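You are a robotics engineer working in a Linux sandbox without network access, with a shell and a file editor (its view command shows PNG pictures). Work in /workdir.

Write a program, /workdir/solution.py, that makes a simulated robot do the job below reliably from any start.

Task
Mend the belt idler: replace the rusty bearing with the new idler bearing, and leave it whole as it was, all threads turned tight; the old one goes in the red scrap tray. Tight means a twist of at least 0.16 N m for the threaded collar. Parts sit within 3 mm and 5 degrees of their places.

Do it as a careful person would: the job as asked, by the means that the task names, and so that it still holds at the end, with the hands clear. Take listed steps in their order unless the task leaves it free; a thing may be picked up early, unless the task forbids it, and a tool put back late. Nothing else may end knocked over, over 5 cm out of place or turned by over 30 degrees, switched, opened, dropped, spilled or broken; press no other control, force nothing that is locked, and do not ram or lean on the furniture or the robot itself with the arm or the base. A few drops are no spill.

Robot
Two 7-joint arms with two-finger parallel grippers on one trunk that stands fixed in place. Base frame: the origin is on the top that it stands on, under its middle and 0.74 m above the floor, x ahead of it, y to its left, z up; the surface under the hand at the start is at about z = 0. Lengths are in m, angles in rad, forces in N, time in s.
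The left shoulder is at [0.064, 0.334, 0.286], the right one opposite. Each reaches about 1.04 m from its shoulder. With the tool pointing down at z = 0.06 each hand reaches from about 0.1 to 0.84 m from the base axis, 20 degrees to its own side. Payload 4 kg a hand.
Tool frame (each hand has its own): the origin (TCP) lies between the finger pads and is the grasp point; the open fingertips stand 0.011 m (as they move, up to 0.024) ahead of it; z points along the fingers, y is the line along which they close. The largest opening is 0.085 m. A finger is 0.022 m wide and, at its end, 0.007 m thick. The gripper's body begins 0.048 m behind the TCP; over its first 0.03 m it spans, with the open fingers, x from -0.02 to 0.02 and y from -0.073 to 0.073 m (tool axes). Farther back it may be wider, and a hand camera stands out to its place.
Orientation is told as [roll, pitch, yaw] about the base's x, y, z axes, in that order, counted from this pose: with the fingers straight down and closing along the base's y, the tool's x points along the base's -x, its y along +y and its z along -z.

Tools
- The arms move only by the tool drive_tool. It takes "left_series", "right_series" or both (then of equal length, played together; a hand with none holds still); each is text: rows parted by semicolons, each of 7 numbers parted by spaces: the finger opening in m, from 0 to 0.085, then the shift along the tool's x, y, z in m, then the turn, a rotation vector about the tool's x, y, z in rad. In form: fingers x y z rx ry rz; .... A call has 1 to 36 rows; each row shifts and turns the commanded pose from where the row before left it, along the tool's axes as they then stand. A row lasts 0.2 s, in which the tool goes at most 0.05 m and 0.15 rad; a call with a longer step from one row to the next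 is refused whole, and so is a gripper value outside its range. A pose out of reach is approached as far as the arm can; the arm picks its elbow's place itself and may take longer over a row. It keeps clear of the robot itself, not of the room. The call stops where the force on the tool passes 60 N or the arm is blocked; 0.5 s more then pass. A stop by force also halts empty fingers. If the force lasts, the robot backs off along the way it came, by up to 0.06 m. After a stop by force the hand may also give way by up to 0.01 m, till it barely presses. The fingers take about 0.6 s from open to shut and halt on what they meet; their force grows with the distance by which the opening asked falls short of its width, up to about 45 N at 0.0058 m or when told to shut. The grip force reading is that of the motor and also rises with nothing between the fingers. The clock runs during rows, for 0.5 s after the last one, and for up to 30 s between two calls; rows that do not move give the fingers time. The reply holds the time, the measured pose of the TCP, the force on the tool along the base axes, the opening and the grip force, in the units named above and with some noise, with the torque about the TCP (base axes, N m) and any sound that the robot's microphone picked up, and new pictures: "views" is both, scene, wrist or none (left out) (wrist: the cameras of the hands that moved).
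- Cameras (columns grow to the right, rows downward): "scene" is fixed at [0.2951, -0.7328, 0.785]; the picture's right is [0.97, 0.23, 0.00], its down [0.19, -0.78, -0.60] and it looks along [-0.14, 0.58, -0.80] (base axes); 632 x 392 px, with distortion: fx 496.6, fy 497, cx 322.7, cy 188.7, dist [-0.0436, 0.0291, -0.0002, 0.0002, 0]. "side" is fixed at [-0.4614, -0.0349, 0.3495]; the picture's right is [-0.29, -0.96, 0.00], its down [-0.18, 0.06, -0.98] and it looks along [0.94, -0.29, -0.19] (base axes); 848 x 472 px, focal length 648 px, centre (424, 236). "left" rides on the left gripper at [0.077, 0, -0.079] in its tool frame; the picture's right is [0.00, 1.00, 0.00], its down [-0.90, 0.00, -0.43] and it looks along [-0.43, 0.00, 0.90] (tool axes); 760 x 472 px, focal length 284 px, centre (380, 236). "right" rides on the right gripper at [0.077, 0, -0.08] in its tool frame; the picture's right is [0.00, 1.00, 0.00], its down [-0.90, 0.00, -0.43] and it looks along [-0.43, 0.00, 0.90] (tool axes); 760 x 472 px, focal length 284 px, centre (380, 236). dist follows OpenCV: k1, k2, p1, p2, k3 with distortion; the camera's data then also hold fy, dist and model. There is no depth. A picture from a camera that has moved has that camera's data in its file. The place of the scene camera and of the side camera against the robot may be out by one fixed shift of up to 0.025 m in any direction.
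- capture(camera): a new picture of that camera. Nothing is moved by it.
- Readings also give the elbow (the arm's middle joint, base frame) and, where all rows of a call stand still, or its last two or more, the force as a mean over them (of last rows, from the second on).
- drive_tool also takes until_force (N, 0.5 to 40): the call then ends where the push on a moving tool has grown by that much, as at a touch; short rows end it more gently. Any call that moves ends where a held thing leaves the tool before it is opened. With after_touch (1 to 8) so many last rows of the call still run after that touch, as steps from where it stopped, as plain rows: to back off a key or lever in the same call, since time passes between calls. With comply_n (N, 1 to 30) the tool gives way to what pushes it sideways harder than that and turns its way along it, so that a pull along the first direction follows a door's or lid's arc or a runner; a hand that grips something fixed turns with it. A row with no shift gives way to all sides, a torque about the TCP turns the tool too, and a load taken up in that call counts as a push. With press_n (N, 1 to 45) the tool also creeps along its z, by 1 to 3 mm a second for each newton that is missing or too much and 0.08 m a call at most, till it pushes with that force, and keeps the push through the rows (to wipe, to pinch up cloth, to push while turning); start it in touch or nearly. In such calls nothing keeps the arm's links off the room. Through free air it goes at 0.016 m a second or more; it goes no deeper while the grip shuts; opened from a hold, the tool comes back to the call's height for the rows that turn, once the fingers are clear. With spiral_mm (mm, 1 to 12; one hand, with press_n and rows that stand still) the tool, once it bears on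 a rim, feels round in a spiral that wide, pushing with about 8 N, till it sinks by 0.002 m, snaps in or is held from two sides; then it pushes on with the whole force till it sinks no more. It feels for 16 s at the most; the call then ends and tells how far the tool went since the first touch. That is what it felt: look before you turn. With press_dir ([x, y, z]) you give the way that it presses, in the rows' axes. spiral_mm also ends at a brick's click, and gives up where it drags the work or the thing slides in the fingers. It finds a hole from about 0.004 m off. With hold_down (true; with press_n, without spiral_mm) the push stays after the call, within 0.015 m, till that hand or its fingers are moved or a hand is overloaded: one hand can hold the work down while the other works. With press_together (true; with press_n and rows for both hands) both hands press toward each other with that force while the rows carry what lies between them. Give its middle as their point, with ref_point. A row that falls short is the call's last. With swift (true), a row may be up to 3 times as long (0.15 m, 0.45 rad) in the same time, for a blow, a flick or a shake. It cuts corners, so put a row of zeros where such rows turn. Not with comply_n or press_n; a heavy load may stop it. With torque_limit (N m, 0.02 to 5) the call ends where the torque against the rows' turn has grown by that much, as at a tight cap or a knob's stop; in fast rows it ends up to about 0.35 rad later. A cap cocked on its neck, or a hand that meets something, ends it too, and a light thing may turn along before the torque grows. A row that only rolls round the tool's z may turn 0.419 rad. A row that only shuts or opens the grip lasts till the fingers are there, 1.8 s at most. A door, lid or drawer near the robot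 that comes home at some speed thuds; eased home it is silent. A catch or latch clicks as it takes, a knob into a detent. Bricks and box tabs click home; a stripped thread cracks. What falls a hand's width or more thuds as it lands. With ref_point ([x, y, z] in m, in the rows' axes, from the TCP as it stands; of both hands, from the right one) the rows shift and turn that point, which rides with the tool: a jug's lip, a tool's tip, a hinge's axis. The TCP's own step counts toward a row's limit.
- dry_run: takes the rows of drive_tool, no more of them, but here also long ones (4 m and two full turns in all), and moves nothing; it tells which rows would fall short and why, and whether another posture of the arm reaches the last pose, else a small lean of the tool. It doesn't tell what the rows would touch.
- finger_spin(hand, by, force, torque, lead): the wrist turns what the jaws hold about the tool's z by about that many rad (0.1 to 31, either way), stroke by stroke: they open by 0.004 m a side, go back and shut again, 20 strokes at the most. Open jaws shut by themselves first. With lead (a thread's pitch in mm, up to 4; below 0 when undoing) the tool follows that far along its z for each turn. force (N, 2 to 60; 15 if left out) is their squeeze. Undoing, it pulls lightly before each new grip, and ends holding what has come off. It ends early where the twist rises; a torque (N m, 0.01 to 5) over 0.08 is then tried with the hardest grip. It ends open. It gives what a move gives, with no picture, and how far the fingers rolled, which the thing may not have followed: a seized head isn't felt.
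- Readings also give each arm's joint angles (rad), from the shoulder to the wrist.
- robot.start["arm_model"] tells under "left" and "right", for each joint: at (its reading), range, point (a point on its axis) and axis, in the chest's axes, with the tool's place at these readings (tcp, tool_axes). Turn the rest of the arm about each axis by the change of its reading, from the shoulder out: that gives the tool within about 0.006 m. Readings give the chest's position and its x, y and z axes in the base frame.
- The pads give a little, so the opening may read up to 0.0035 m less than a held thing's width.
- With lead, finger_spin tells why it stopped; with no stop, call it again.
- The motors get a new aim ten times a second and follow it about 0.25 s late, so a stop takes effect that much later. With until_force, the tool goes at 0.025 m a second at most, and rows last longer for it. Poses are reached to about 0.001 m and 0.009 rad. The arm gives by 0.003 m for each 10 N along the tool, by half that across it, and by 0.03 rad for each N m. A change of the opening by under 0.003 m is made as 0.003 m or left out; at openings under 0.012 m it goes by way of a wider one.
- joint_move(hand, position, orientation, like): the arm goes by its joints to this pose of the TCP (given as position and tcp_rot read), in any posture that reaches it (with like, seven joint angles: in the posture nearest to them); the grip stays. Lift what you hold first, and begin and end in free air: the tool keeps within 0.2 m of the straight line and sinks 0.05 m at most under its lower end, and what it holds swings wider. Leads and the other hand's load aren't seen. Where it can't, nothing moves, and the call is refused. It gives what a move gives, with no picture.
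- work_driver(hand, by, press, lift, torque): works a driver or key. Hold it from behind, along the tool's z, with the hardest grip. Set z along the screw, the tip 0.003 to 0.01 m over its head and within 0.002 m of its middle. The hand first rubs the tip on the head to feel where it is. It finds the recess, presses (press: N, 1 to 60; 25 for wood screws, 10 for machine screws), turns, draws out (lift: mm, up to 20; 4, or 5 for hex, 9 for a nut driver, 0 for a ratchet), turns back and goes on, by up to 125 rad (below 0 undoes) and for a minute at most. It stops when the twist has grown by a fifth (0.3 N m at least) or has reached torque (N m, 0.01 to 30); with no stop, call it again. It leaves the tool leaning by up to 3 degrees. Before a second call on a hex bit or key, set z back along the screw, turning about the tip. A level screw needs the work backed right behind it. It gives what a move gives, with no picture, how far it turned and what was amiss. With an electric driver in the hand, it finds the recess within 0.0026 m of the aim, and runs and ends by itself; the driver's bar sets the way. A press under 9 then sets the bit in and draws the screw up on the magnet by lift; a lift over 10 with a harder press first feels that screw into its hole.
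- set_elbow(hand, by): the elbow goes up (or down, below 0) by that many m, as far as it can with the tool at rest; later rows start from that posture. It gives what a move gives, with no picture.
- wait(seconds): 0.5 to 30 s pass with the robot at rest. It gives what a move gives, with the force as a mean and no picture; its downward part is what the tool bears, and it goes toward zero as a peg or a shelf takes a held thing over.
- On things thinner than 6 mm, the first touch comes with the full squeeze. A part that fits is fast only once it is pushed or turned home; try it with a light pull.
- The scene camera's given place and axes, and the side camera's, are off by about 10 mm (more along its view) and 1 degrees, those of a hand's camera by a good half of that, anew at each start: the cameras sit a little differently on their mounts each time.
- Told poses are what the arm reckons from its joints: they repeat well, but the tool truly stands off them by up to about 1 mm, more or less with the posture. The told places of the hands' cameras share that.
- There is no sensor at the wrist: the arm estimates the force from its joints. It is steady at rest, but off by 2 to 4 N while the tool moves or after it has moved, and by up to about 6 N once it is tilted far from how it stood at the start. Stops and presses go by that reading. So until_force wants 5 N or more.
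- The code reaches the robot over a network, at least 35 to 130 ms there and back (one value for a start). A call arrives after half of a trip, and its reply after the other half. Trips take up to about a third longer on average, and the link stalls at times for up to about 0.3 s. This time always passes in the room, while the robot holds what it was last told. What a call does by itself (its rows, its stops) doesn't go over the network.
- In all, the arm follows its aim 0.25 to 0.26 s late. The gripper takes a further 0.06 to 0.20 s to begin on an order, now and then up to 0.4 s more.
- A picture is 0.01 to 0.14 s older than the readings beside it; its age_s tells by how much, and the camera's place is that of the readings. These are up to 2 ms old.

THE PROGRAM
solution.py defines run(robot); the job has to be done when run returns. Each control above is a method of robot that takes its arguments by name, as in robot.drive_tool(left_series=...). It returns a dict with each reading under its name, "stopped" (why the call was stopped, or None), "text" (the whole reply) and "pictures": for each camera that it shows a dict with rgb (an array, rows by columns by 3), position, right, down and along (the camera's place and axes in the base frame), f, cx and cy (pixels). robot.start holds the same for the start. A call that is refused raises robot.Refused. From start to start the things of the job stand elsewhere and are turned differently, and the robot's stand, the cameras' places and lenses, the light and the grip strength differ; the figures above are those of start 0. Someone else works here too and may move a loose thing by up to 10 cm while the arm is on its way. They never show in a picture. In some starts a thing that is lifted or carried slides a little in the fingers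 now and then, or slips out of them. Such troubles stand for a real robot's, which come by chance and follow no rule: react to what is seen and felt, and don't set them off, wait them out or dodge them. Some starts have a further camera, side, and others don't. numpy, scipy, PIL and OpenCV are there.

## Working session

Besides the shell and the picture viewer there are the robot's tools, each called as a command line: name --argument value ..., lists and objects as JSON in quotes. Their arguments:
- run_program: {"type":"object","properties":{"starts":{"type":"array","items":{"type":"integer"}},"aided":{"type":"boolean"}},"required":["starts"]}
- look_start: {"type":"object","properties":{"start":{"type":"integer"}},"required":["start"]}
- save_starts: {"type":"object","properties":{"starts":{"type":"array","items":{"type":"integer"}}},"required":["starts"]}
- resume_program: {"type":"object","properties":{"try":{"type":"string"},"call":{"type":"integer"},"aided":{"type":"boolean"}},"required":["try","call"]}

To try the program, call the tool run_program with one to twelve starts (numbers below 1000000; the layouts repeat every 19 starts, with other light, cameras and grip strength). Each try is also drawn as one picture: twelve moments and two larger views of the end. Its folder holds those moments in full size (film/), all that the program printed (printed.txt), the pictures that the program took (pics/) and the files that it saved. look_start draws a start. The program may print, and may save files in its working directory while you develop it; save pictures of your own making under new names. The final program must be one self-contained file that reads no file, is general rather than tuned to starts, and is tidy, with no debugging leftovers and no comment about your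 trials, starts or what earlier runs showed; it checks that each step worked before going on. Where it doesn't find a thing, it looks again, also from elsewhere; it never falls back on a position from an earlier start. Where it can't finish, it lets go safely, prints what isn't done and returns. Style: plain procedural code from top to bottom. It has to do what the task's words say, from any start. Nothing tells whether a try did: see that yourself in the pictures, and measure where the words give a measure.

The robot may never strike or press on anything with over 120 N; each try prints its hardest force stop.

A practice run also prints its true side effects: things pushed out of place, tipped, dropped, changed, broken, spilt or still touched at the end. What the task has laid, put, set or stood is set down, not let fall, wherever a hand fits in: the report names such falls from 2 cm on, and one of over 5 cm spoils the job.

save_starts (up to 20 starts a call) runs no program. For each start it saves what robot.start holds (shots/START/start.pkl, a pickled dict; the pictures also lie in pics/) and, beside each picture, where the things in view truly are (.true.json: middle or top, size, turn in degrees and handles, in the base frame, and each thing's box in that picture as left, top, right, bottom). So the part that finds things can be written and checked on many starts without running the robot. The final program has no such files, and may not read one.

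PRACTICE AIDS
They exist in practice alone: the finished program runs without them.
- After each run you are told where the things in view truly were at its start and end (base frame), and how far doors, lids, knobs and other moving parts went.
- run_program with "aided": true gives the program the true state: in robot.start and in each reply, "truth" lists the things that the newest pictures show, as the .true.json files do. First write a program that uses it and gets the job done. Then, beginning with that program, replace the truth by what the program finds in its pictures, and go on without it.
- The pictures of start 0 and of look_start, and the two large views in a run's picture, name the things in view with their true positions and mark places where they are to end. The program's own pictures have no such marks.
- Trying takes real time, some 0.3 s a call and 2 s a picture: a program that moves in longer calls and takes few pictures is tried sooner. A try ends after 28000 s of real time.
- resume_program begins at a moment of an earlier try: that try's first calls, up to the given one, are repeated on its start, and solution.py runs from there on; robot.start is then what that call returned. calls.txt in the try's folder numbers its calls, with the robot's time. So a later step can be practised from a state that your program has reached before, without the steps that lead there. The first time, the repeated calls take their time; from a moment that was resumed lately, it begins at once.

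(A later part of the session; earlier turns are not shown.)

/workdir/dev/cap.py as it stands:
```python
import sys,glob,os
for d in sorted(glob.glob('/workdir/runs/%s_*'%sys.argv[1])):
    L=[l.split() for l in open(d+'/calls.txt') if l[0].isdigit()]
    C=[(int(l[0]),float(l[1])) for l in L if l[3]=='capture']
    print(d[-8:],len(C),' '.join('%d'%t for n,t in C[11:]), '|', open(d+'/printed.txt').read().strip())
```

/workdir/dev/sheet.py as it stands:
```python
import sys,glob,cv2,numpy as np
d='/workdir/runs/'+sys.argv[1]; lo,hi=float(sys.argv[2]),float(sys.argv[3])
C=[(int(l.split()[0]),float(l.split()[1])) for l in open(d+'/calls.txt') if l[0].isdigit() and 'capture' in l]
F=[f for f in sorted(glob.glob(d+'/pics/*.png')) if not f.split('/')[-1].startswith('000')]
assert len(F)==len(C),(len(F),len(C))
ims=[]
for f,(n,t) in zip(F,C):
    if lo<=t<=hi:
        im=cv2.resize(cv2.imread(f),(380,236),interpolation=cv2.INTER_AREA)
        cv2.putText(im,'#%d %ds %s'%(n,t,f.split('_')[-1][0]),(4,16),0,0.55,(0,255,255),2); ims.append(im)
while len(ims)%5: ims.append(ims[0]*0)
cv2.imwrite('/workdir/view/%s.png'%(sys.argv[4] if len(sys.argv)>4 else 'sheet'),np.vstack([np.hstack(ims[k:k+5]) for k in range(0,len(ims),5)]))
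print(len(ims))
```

View /workdir/view/s2.png

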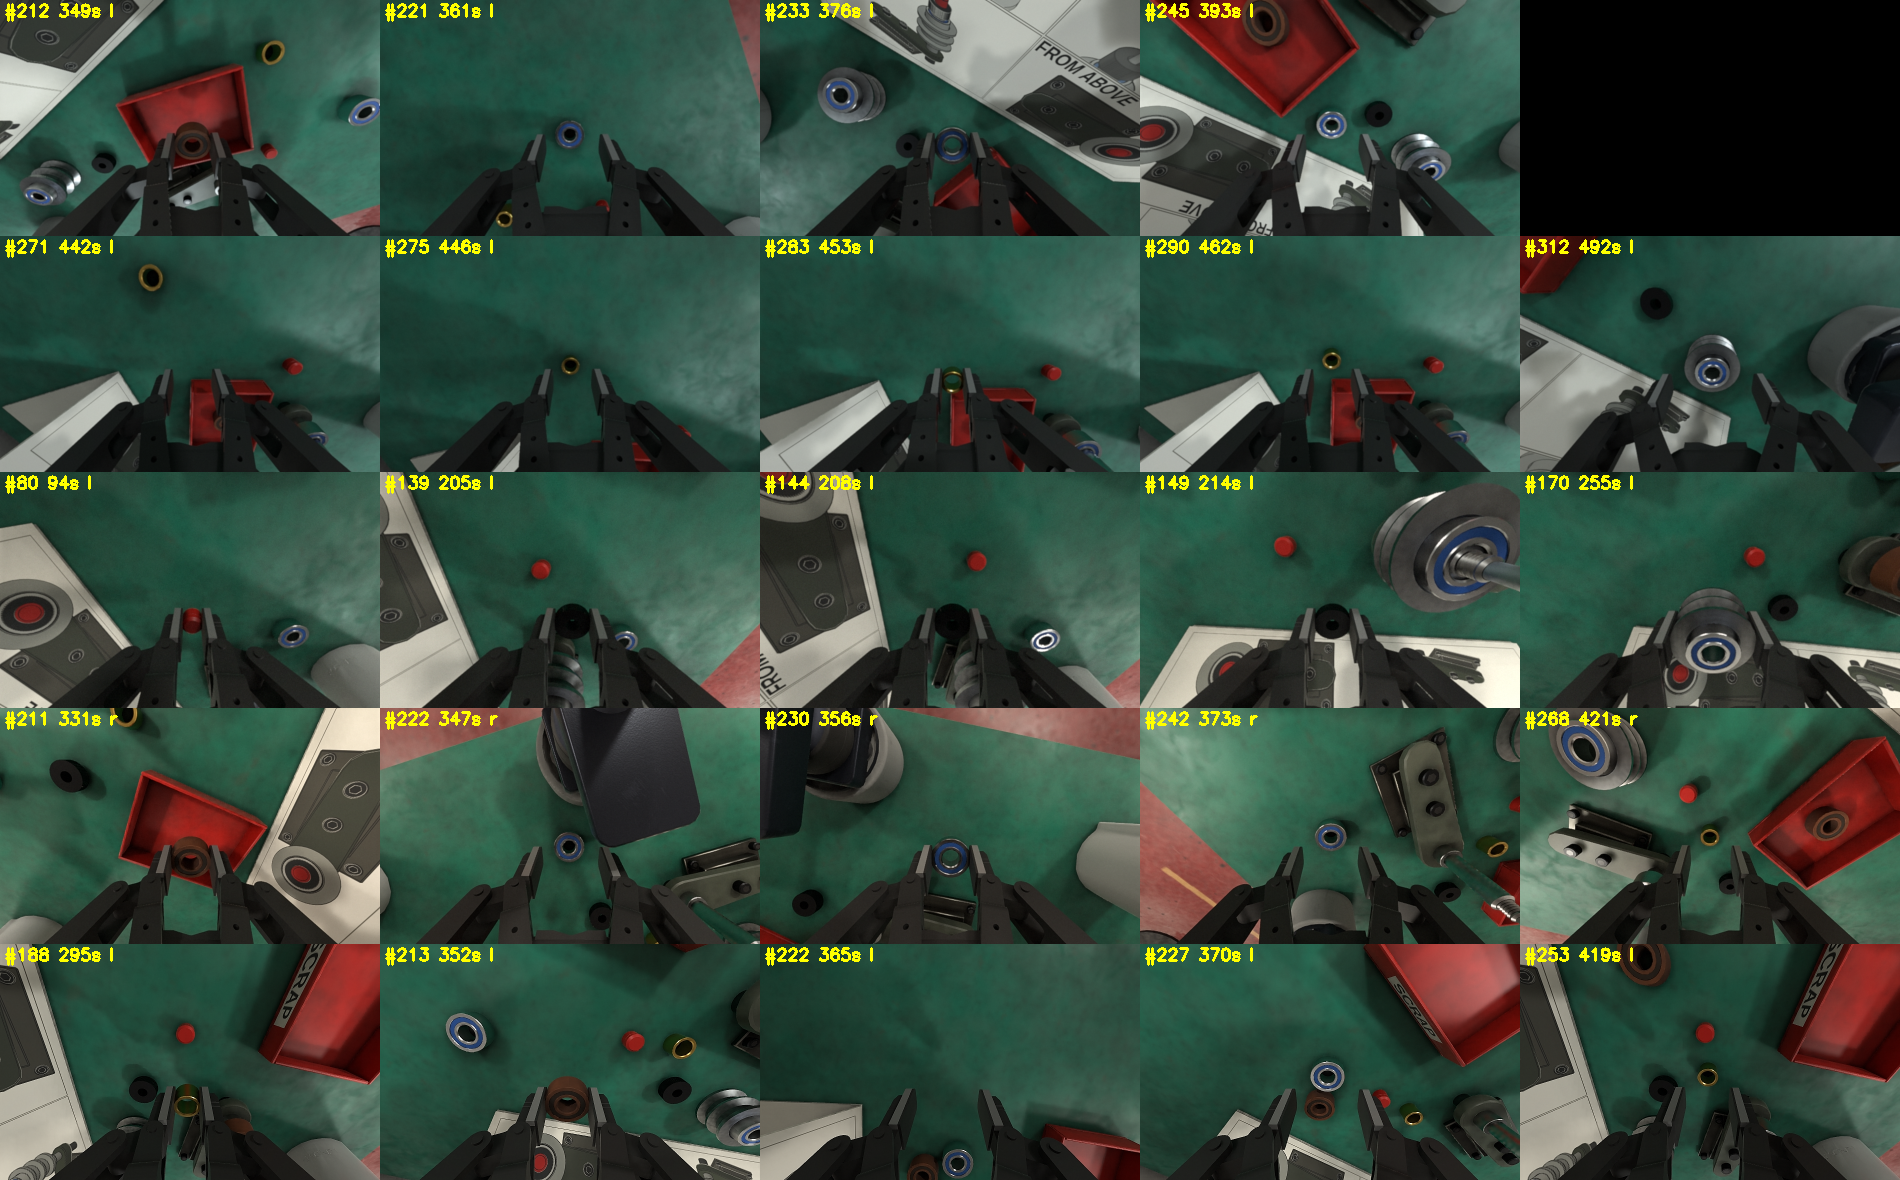

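View /workdir/view/sheet.png

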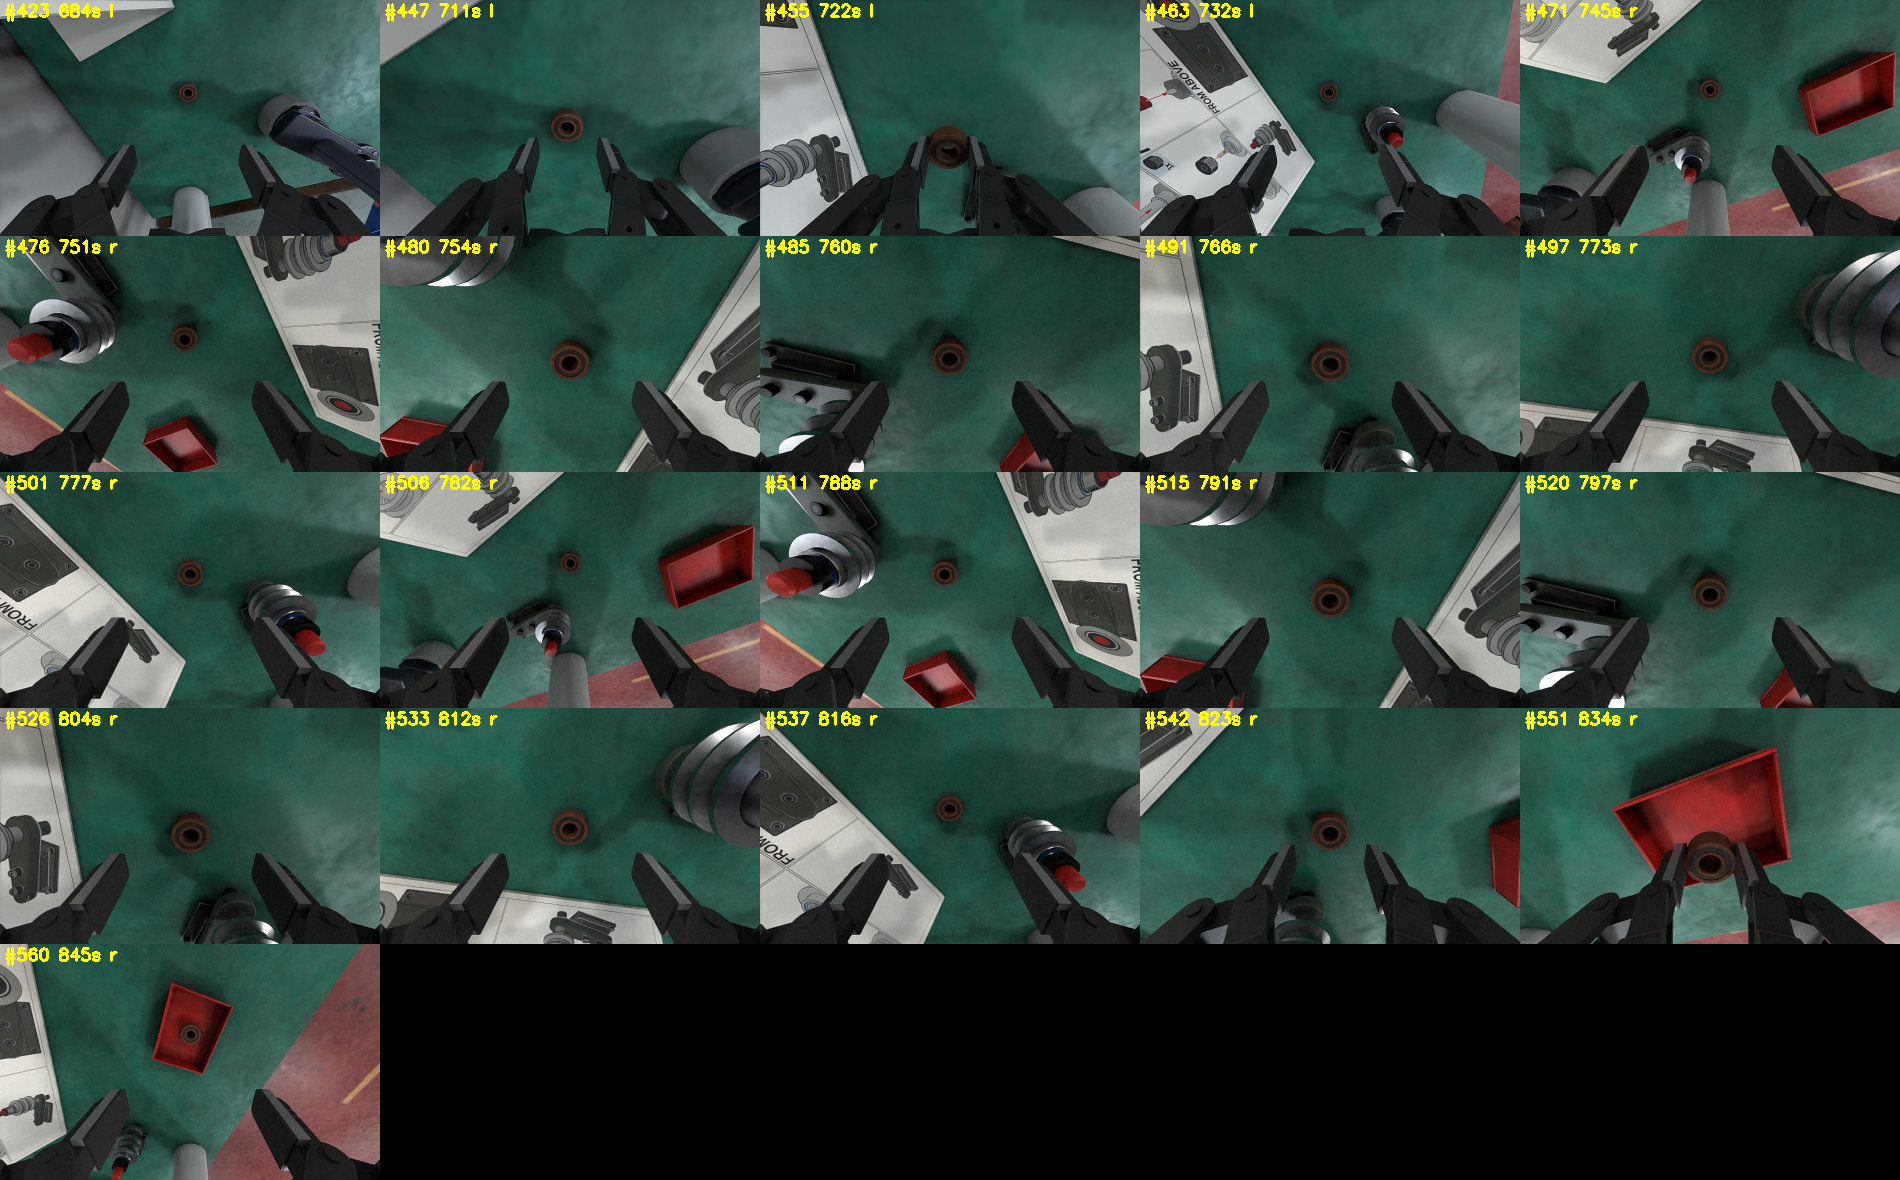

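```bash
cd /workdir && for d in runs/048_start*; do echo $d; awk '/> tighten/,/< tighten/' $d/log.txt | tail -7 | cut -c1-170; done
```

```text
runs/048_start127
    #399 r t624 178.8 60.3 114.6 y2.89 l0.00 w2.2 q0.9,-0.6,0.9 F 1 -0 -0 T0.05 o45.6/0    
    #400 r t626 178.9 60.0 114.4 y-1.55 l0.00 w3.0 q-0.6,0.4,0.8 F 0 0 -2 T-0.01 o45.6/0    
    #401 r t627 179.2 61.1 115.5 y-1.55 l-0.00 w3.0 q-0.6,0.4,0.8 F -0 -0 -1 T-0.01 o45.6/0    
    #402 r t629 179.7 60.9 115.3 y-1.56 l-0.00 w3.0 q-0.6,0.4,0.8 F 0 -0 -1 T0.00 o30.0/40    
    #403 r t633 179.8 60.2 114.9 y-2.15 l-0.01 w2.6 q-0.4,0.3,0.8 F 1 1 -1 T0.38 o29.7/40    
    #404 r t634 179.9 60.2 113.7 y-2.16 l-0.01 w2.6 q-0.4,0.3,0.8 F 0 0 -0 T0.16 o46.4/0    
  < tighten True 
runs/048_start130
    #419 r t641 179.9 59.7 114.6 y3.04 l0.00 w2.3 q0.7,-0.5,0.8 F 1 0 -2 T-0.09 o46.4/0    
    #420 r t643 180.6 60.0 114.2 y-1.56 l0.01 w3.1 q-0.5,0.4,0.8 F 0 -1 -2 T-0.05 o46.4/0    
    #421 r t644 178.3 58.2 115.2 y-1.56 l-0.00 w3.1 q-0.5,0.4,0.8 F 2 -1 -2 T0.10 o46.4/0    
    #422 r t646 179.7 58.4 115.3 y-1.56 l-0.00 w3.1 q-0.5,0.4,0.8 F 4 -1 -2 T0.03 o29.6/37    
    #423 r t650 178.9 59.0 114.8 y-2.14 l-0.00 w2.6 q-0.4,0.3,0.8 F 4 -1 -1 T0.43 o29.6/38    
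    #424 r t651 178.1 58.6 114.6 y-2.15 l-0.00 w2.6 q-0.4,0.3,0.8 F 1 -0 -2 T-0.03 o46.8/0    
  < tighten True 
runs/048_start131
    #380 r t582 179.3 60.0 115.1 y2.83 l-0.00 w2.3 q1.0,-0.7,0.9 F -1 0 1 T0.12 o46.2/0    
    #381 r t583 179.8 57.8 113.6 y-1.56 l-0.01 w3.2 q-0.4,0.3,0.8 F 0 0 1 T0.01 o46.2/0    
    #382 r t584 179.3 59.0 114.7 y-1.57 l0.00 w3.2 q-0.4,0.3,0.8 F -0 0 -0 T0.03 o46.2/0    
    #383 r t585 179.8 59.0 115.1 y-1.56 l0.00 w3.2 q-0.4,0.3,0.8 F 2 0 1 T0.04 o29.6/33    
    #384 r t589 179.0 58.7 114.3 y-2.15 l0.00 w2.7 q-0.2,0.2,0.7 F 2 3 1 T0.42 o30.0/34    
    #385 r t590 179.0 58.7 114.2 y-2.16 l0.00 w2.7 q-0.2,0.2,0.7 F 1 3 1 T0.20 o46.2/0    
  < tighten True 
runs/048_start132
    #399 l t609 70.0 -110.3 113.8 y0.49 l-0.00 w2.4 q-0.6,0.4,0.8 F -1 0 -0 T-0.02 o46.4/0    
    #400 l t610 68.8 -110.7 113.9 y1.89 l0.00 w3.1 q0.5,-0.3,0.8 F -2 1 1 T0.07 o46.4/0    
    #401 l t611 71.9 -110.3 115.1 y1.89 l0.00 w3.1 q0.5,-0.3,0.8 F -2 0 -0 T0.07 o46.4/0    
    #402 l t612 70.7 -110.9 115.4 y1.89 l-0.00 w3.1 q0.5,-0.3,0.8 F -3 0 0 T-0.01 o30.1/35    
    #403 l t616 70.4 -110.7 114.6 y1.29 l0.00 w2.6 q0.3,-0.2,0.8 F -5 1 -0 T0.23 o30.1/35    
    #404 l t617 71.3 -110.3 114.5 y1.28 l-0.00 w2.6 q0.3,-0.2,0.8 F -1 1 -0 T0.05 o46.1/0    
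  < tighten True 
```

run_program --starts '[143,144,145,146,147,148,149,150,151,152]'

```text
start 143: the program ran to its end; ended at 684 s after 444 calls; force stops 0; side effects: none; picture: runs/050_start143/film.png
truly, at the start (base frame, m): idler bearing middle [0.328, 0.054, 0.008], turned 138.0 degrees; idler pulley middle [0.18, 0.06, 0.064], turned -90.0 degrees; idler bearing middle [0.18, 0.06, 0.08], turned -90.0 degrees; threaded collar middle [0.18, 0.06, 0.095], turned -90.0 degrees; grease cap middle [0.18, 0.06, 0.111], turned -90.0 degrees; red scrap tray top [0.316, -0.126, 0.004], turned -85.0 degrees; leaflet middle [0.501, -0.012, 0.133], turned -88.0 degrees; scrap tray middle [0.316, -0.126, 0.014], turned -85.0 degrees
truly, at the end (base frame, m): idler bearing middle [0.18, 0.06, 0.048], turned 36.0 degrees; idler pulley middle [0.18, 0.06, 0.064], turned -95.0 degrees; idler bearing middle [0.18, 0.06, 0.08], turned -51.0 degrees; threaded collar middle [0.18, 0.06, 0.095], turned -162.0 degrees; grease cap middle [0.18, 0.06, 0.111], turned -92.0 degrees; rusty bearing middle [0.314, -0.123, 0.012], turned -14.0 degrees; red scrap tray top [0.316, -0.126, 0.004], turned -85.0 degrees; scrap tray middle [0.316, -0.126, 0.014], turned -85.0 degrees; leaflet middle [0.501, -0.012, 0.133], turned -88.0 degrees

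start 144: the program ran to its end; ended at 692 s after 447 calls; force stops 0; side effects: none; picture: runs/050_start144/film.png
truly, at the start (base frame, m): idler bearing middle [0.306, -0.261, 0.008], turned 138.0 degrees; idler pulley middle [0.226, -0.255, 0.064], turned -45.0 degrees; idler bearing middle [0.226, -0.255, 0.08], turned -45.0 degrees; threaded collar middle [0.226, -0.255, 0.095], turned -45.0 degrees; grease cap middle [0.226, -0.255, 0.111], turned -45.0 degrees; red scrap tray top [0.365, -0.424, 0.004], turned 24.0 degrees; leaflet middle [0.397, -0.033, 0.133], turned -55.0 degrees; scrap tray middle [0.365, -0.424, 0.014], turned 24.0 degrees
truly, at the end (base frame, m): idler bearing middle [0.226, -0.255, 0.048], turned -155.0 degrees; idler pulley middle [0.226, -0.255, 0.064], turned -41.0 degrees; idler bearing middle [0.227, -0.255, 0.08], turned -22.0 degrees; threaded collar middle [0.226, -0.255, 0.095], turned -108.0 degrees; grease cap middle [0.226, -0.255, 0.111], turned -45.0 degrees; rusty bearing middle [0.364, -0.423, 0.012], turned -137.0 degrees; red scrap tray top [0.365, -0.424, 0.004], turned 24.0 degrees; scrap tray middle [0.365, -0.424, 0.014], turned 24.0 degrees; leaflet middle [0.397, -0.033, 0.133], turned -55.0 degrees

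start 145: the program ran to its end; ended at 652 s after 431 calls; force stops 0; side effects: none; picture: runs/050_start145/film.png
truly, at the start (base frame, m): idler bearing middle [0.108, -0.093, 0.008], turned -114.0 degrees; idler pulley middle [0.18, -0.04, 0.064], turned -90.0 degrees; idler bearing middle [0.18, -0.04, 0.08], turned -90.0 degrees; threaded collar middle [0.18, -0.04, 0.095], turned -90.0 degrees; grease cap middle [0.18, -0.04, 0.111], turned -90.0 degrees; rusty bearing middle [0.18, -0.04, 0.048], turned -90.0 degrees; red scrap tray top [0.3, -0.082, 0.004], turned 55.0 degrees; leaflet middle [0.509, -0.069, 0.133], turned -89.0 degrees; scrap tray middle [0.3, -0.082, 0.014], turned 55.0 degrees
truly, at the end (base frame, m): idler bearing middle [0.18, -0.04, 0.048], turned -85.0 degrees; idler pulley middle [0.18, -0.04, 0.064], turned -89.0 degrees; idler bearing middle [0.18, -0.04, 0.08], turned -66.0 degrees; threaded collar middle [0.18, -0.04, 0.095], turned -155.0 degrees; grease cap middle [0.18, -0.04, 0.111], turned -86.0 degrees; rusty bearing middle [0.297, -0.082, 0.012], turned -69.0 degrees; red scrap tray top [0.3, -0.082, 0.004], turned 55.0 degrees; scrap tray middle [0.3, -0.082, 0.014], turned 55.0 degrees; leaflet middle [0.509, -0.069, 0.133], turned -89.0 degrees

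start 146: the program ran to its end; ended at 639 s after 432 calls; force stops 0; side effects: none; picture: runs/050_start146/film.png
truly, at the start (base frame, m): idler bearing middle [0.212, 0.03, 0.008], turned 80.0 degrees; idler pulley middle [0.18, 0.06, 0.064], turned -90.0 degrees; idler bearing middle [0.18, 0.06, 0.08], turned -90.0 degrees; threaded collar middle [0.18, 0.06, 0.095], turned -90.0 degrees; grease cap middle [0.18, 0.06, 0.111], turned -90.0 degrees; red scrap tray top [0.305, -0.131, 0.004], turned 100.0 degrees; leaflet middle [0.494, 0.049, 0.133], turned -92.0 degrees; scrap tray middle [0.305, -0.131, 0.014], turned 100.0 degrees
truly, at the end (base frame, m): idler bearing middle [0.18, 0.06, 0.048], turned 64.0 degrees; idler pulley middle [0.18, 0.06, 0.064], turned -95.0 degrees; idler bearing middle [0.18, 0.06, 0.08], turned -95.0 degrees; threaded collar middle [0.18, 0.06, 0.095], turned -167.0 degrees; grease cap middle [0.18, 0.06, 0.111], turned -96.0 degrees; rusty bearing middle [0.306, -0.132, 0.012], turned 0.0 degrees; red scrap tray top [0.305, -0.131, 0.004], turned 100.0 degrees; scrap tray middle [0.305, -0.131, 0.014], turned 100.0 degrees; leaflet middle [0.494, 0.049, 0.133], turned -92.0 degrees

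start 147: the program ran to its end; ended at 741 s after 494 calls; force stops 0; side effects: none; picture: runs/050_start147/film.png
truly, at the start (base frame, m): idler bearing middle [0.326, -0.195, 0.008], turned -5.0 degrees; idler pulley middle [0.226, -0.255, 0.064], turned -45.0 degrees; idler bearing middle [0.226, -0.255, 0.08], turned -45.0 degrees; threaded collar middle [0.226, -0.255, 0.095], turned -45.0 degrees; grease cap middle [0.226, -0.255, 0.111], turned -45.0 degrees; red scrap tray top [0.389, -0.488, 0.004], turned -45.0 degrees; leaflet middle [0.436, -0.07, 0.133], turned -51.0 degrees; scrap tray middle [0.389, -0.488, 0.014], turned -45.0 degrees
truly, at the end (base frame, m): idler bearing middle [0.226, -0.255, 0.048], turned 23.0 degrees; idler pulley middle [0.226, -0.255, 0.064], turned -42.0 degrees; idler bearing middle [0.226, -0.255, 0.08], turned -10.0 degrees; threaded collar middle [0.226, -0.255, 0.095], turned -109.0 degrees; grease cap middle [0.226, -0.255, 0.111], turned -44.0 degrees; rusty bearing middle [0.387, -0.486, 0.012], turned 60.0 degrees; red scrap tray top [0.389, -0.488, 0.004], turned -45.0 degrees; scrap tray middle [0.389, -0.488, 0.014], turned -45.0 degrees; leaflet middle [0.436, -0.07, 0.133], turned -51.0 degrees

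start 148: the program ran to its end; ended at 853 s after 572 calls; force stops 0; side effects: none; picture: runs/050_start148/film.png
truly, at the start (base frame, m): idler bearing middle [0.195, -0.196, 0.008], turned -148.0 degrees; idler pulley middle [0.156, -0.184, 0.064], turned -45.0 degrees; idler bearing middle [0.156, -0.184, 0.08], turned -45.0 degrees; threaded collar middle [0.156, -0.184, 0.095], turned -45.0 degrees; grease cap middle [0.156, -0.184, 0.111], turned -45.0 degrees; red scrap tray top [0.318, -0.417, 0.004], turned -45.0 degrees; leaflet middle [0.366, -0.04, 0.133], turned -25.0 degrees; scrap tray middle [0.318, -0.417, 0.014], turned -45.0 degrees
truly, at the end (base frame, m): idler bearing middle [0.156, -0.184, 0.048], turned 21.0 degrees; idler pulley middle [0.156, -0.184, 0.064], turned -45.0 degrees; idler bearing middle [0.156, -0.184, 0.08], turned -36.0 degrees; threaded collar middle [0.156, -0.184, 0.095], turned 0.0 degrees; grease cap middle [0.156, -0.184, 0.111], turned -44.0 degrees; rusty bearing middle [0.318, -0.417, 0.012], turned -166.0 degrees; red scrap tray top [0.318, -0.417, 0.004], turned -45.0 degrees; scrap tray middle [0.318, -0.417, 0.014], turned -45.0 degrees; leaflet middle [0.366, -0.04, 0.133], turned -25.0 degrees

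start 149: the program ran to its end; ended at 722 s after 484 calls; force stops 0; side effects: none; picture: runs/050_start149/film.png
truly, at the start (base frame, m): idler bearing middle [0.074, 0.045, 0.008], turned -7.0 degrees; idler pulley middle [0.18, 0.06, 0.064], turned -90.0 degrees; idler bearing middle [0.18, 0.06, 0.08], turned -90.0 degrees; threaded collar middle [0.18, 0.06, 0.095], turned -90.0 degrees; grease cap middle [0.18, 0.06, 0.111], turned -90.0 degrees; red scrap tray top [0.246, -0.095, 0.004], turned 100.0 degrees; leaflet middle [0.496, 0.149, 0.133], turned -86.0 degrees; scrap tray middle [0.246, -0.095, 0.014], turned 100.0 degrees
truly, at the end (base frame, m): idler bearing middle [0.18, 0.06, 0.048], turned 65.0 degrees; idler pulley middle [0.18, 0.06, 0.064], turned -95.0 degrees; idler bearing middle [0.18, 0.06, 0.08], turned -108.0 degrees; threaded collar middle [0.18, 0.06, 0.095], turned -165.0 degrees; grease cap middle [0.18, 0.06, 0.111], turned -91.0 degrees; rusty bearing middle [0.247, -0.093, 0.012], turned -140.0 degrees; red scrap tray top [0.246, -0.095, 0.004], turned 100.0 degrees; scrap tray middle [0.246, -0.095, 0.014], turned 100.0 degrees; leaflet middle [0.496, 0.149, 0.133], turned -86.0 degrees

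start 150: the program ran to its end; ended at 725 s after 596 calls; force stops 0; side effects: none; picture: runs/050_start150/film.png
truly, at the start (base frame, m): idler bearing middle [0.146, 0.006, 0.008], turned -116.0 degrees; idler pulley middle [0.18, 0.06, 0.064], turned -90.0 degrees; idler bearing middle [0.18, 0.06, 0.08], turned -90.0 degrees; threaded collar middle [0.18, 0.06, 0.095], turned -90.0 degrees; grease cap middle [0.18, 0.06, 0.111], turned -90.0 degrees; red scrap tray top [0.317, -0.11, 0.004], turned 97.0 degrees; leaflet middle [0.501, 0.062, 0.133], turned -87.0 degrees; scrap tray middle [0.317, -0.11, 0.014], turned 97.0 degrees
truly, at the end (base frame, m): idler bearing middle [0.043, -0.053, 0.018], turned -60.0 degrees; bearing spacer middle [0.279, 0.117, 0.008], turned -89.0 degrees; idler pulley middle [0.215, -0.022, 0.016], turned -108.0 degrees; idler bearing middle [0.215, -0.022, 0.032], turned -80.0 degrees; threaded collar middle [0.187, -0.076, 0.007], turned -170.0 degrees; grease cap middle [0.264, 0.016, 0.008], turned -156.0 degrees; rusty bearing middle [0.316, -0.107, 0.012], turned 1.0 degrees; red scrap tray top [0.317, -0.11, 0.004], turned 97.0 degrees; scrap tray middle [0.317, -0.11, 0.014], turned 97.0 degrees; leaflet middle [0.501, 0.062, 0.133], turned -87.0 degrees
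Stopped: the new bearing lies where it cannot be gripped. Not done: building up the idler, scrapping the rusty bearing.

start 151: the program ran to its end; ended at 717 s after 464 calls; force stops 0; side effects: none; picture: runs/050_start151/film.png
truly, at the start (base frame, m): idler bearing middle [0.12, -0.051, 0.008], turned 42.0 degrees; idler pulley middle [0.07, -0.11, 0.064], turned 90.0 degrees; idler bearing middle [0.07, -0.11, 0.08], turned 90.0 degrees; threaded collar middle [0.07, -0.11, 0.095], turned 90.0 degrees; grease cap middle [0.07, -0.11, 0.111], turned 90.0 degrees; rusty bearing middle [0.07, -0.11, 0.048], turned 90.0 degrees; red scrap tray top [0.12, 0.17, 0.004], turned 90.0 degrees
truly, at the end (base frame, m): idler bearing middle [0.07, -0.11, 0.048], turned -9.0 degrees; idler pulley middle [0.07, -0.11, 0.064], turned 91.0 degrees; idler bearing middle [0.07, -0.11, 0.08], turned 103.0 degrees; threaded collar middle [0.07, -0.11, 0.095], turned 14.0 degrees; grease cap middle [0.07, -0.11, 0.111], turned 91.0 degrees; rusty bearing middle [0.121, 0.172, 0.012], turned -9.0 degrees; red scrap tray top [0.12, 0.17, 0.004], turned 90.0 degrees; scrap tray middle [0.12, 0.17, 0.014], turned 90.0 degrees

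start 152: the program ran to its end; ended at 684 s after 432 calls; force stops 0; side effects: none; picture: runs/050_start152/film.png
truly, at the start (base frame, m): idler bearing middle [0.354, -0.392, 0.008], turned 56.0 degrees; idler pulley middle [0.226, -0.255, 0.064], turned -45.0 degrees; idler bearing middle [0.226, -0.255, 0.08], turned -45.0 degrees; threaded collar middle [0.226, -0.255, 0.095], turned -45.0 degrees; grease cap middle [0.226, -0.255, 0.111], turned -45.0 degrees; rusty bearing middle [0.226, -0.255, 0.048], turned -45.0 degrees; red scrap tray top [0.301, -0.197, 0.004], turned -62.0 degrees; leaflet middle [0.376, 0.016, 0.133], turned -43.0 degrees; scrap tray middle [0.301, -0.197, 0.014], turned -62.0 degrees
truly, at the end (base frame, m): idler bearing middle [0.226, -0.255, 0.048], turned -175.0 degrees; idler pulley middle [0.226, -0.254, 0.064], turned -42.0 degrees; idler bearing middle [0.226, -0.255, 0.08], turned -53.0 degrees; threaded collar middle [0.226, -0.255, 0.095], turned -110.0 degrees; grease cap middle [0.226, -0.255, 0.111], turned -44.0 degrees; rusty bearing middle [0.303, -0.195, 0.012], turned 45.0 degrees; red scrap tray top [0.301, -0.197, 0.004], turned -62.0 degrees; scrap tray middle [0.301, -0.197, 0.014], turned -62.0 degrees; leaflet middle [0.376, 0.016, 0.133], turned -43.0 degrees
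```

```bash
cd /workdir; python3 dev/cap.py 050; python3 dev/sheet.py 050_start150 330 520 sheet
```

```text
start143 24 89 199 244 291 348 360 365 418 448 456 499 648 682 | 
start144 26 90 202 207 256 297 352 362 411 439 477 622 656 663 672 690 | 
start145 22 88 194 236 278 330 340 400 430 468 614 650 | 
start146 24 84 189 233 273 323 334 342 354 402 433 471 603 636 | 
start147 34 91 202 207 215 259 302 352 363 426 456 497 632 665 677 682 687 693 700 706 710 716 728 738 | 
start148 39 95 206 250 290 347 364 379 389 398 402 410 420 481 510 551 561 571 577 585 593 599 617 631 765 805 815 829 850 | 
start149 32 89 197 240 244 246 288 337 358 366 374 382 390 413 429 432 435 486 515 554 688 720 | 
start150 58 88 196 235 275 332 346 366 374 387 396 403 414 417 428 436 447 452 459 469 486 498 509 516 526 540 551 559 565 576 597 604 615 621 626 632 643 646 654 662 668 676 683 696 700 705 711 719 | Stopped: the new bearing lies where it cannot be gripped. Not done: building up the idler, scrapping the rusty bearing.
start151 25 94 205 251 300 351 361 413 449 489 644 679 683 700 714 | 
start152 24 92 206 251 293 347 360 373 388 440 470 513 649 681 | 
20
```

View /workdir/view/sheet.png

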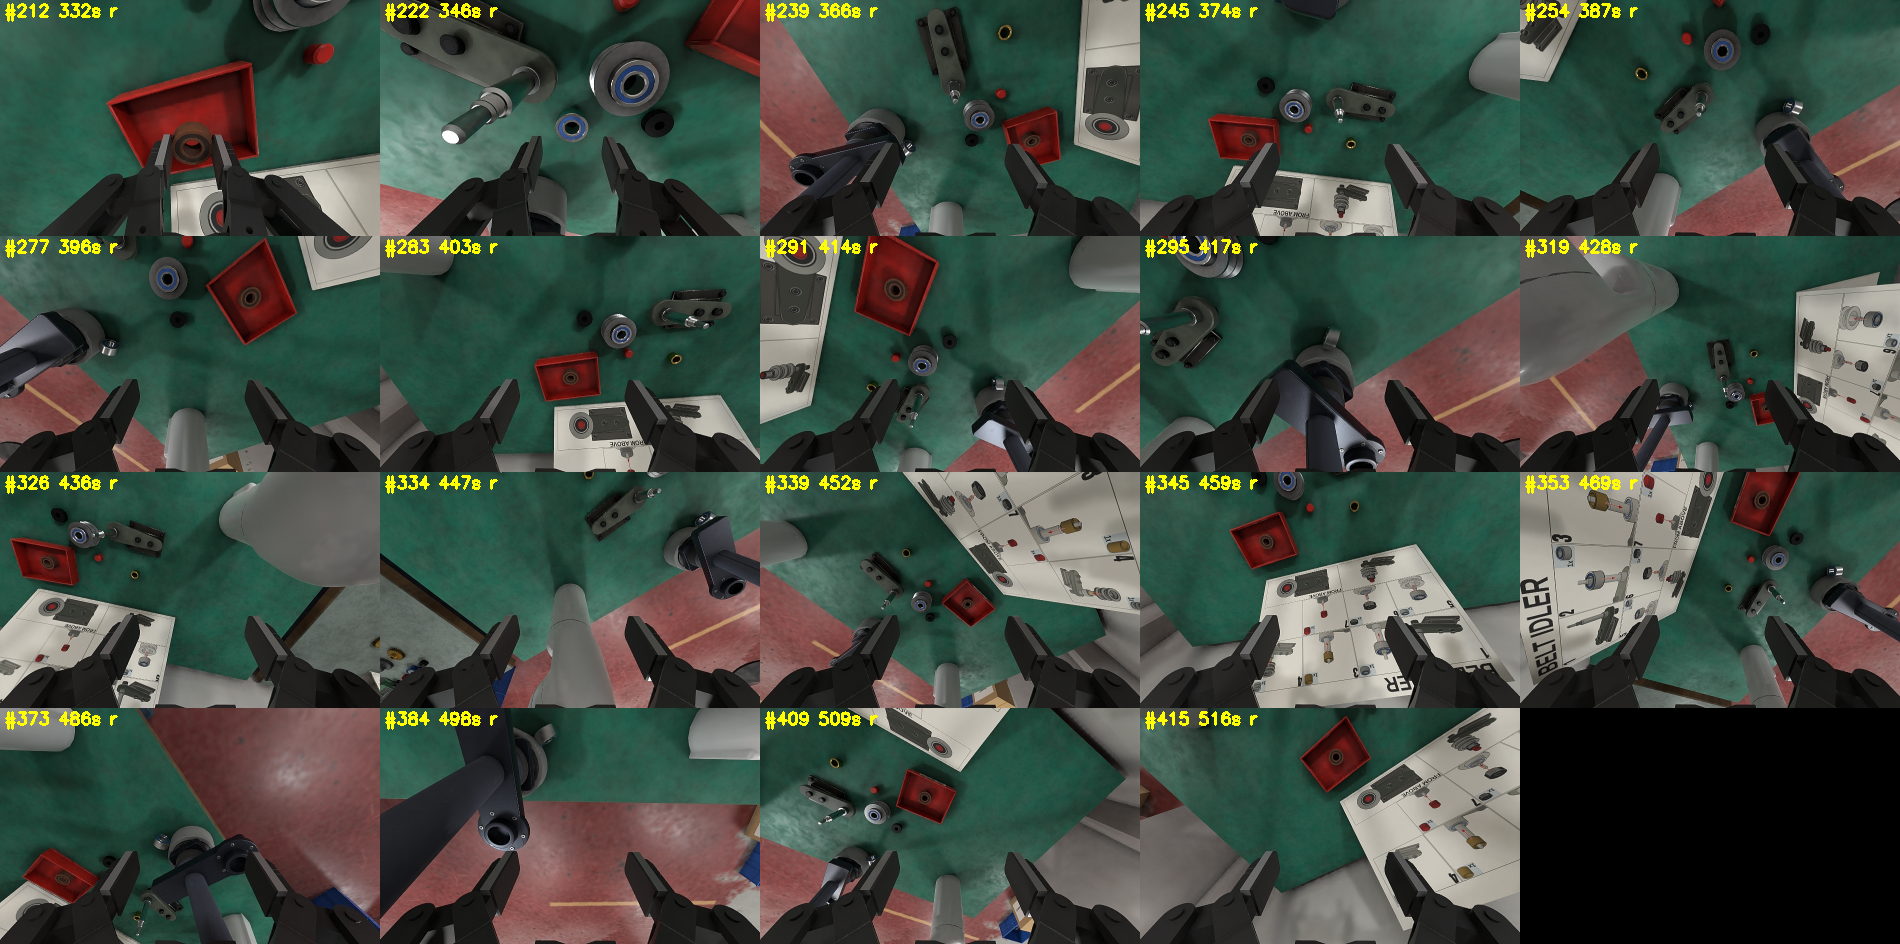

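```bash
cd /workdir && python3 dev/sheet.py 050_start150 660 730 a; python3 dev/sheet.py 050_start148 345 425 b; python3 dev/sheet.py 050_start148 550 640 c; python3 - <<'E'
import cv2,numpy as np
cv2.imwrite('/workdir/view/s2.png',np.vstack([cv2.imread('/workdir/view/%s.png'%k) for k in 'abc']))
E
python3 dev/sheet.py 050_start149 238 440 a; python3 dev/sheet.py 050_start146 320 360 b; python3 dev/sheet.py 050_start143 355 460 c; python3 - <<'E'
import cv2,numpy as np
cv2.imwrite('/workdir/view/sheet.png',np.vstack([cv2.imread('/workdir/view/%s.png'%k) for k in 'abc']))
E
sed -n 222,240p runs/050_start150/calls.txt | tr '\n' ';'
```

```text
10
10
10
15
5
5
222 346.1 s capture;223 347.1 s drive_tool;224 348.8 s drive_tool;225 350.0 s drive_tool;226 351.0 s drive_tool;227 351.1 s dry_run;228 353.1 s drive_tool;229 354.3 s drive_tool;230 355.0 s drive_tool;231 355.2 s dry_run;232 357.0 s drive_tool;233 357.7 s drive_tool;234 362.5 s drive_tool;235 364.1 s drive_tool;236 364.3 s dry_run;237 365.7 s drive_tool;238 366.4 s drive_tool;239 366.5 s capture;240 367.0 s dry_run;
```

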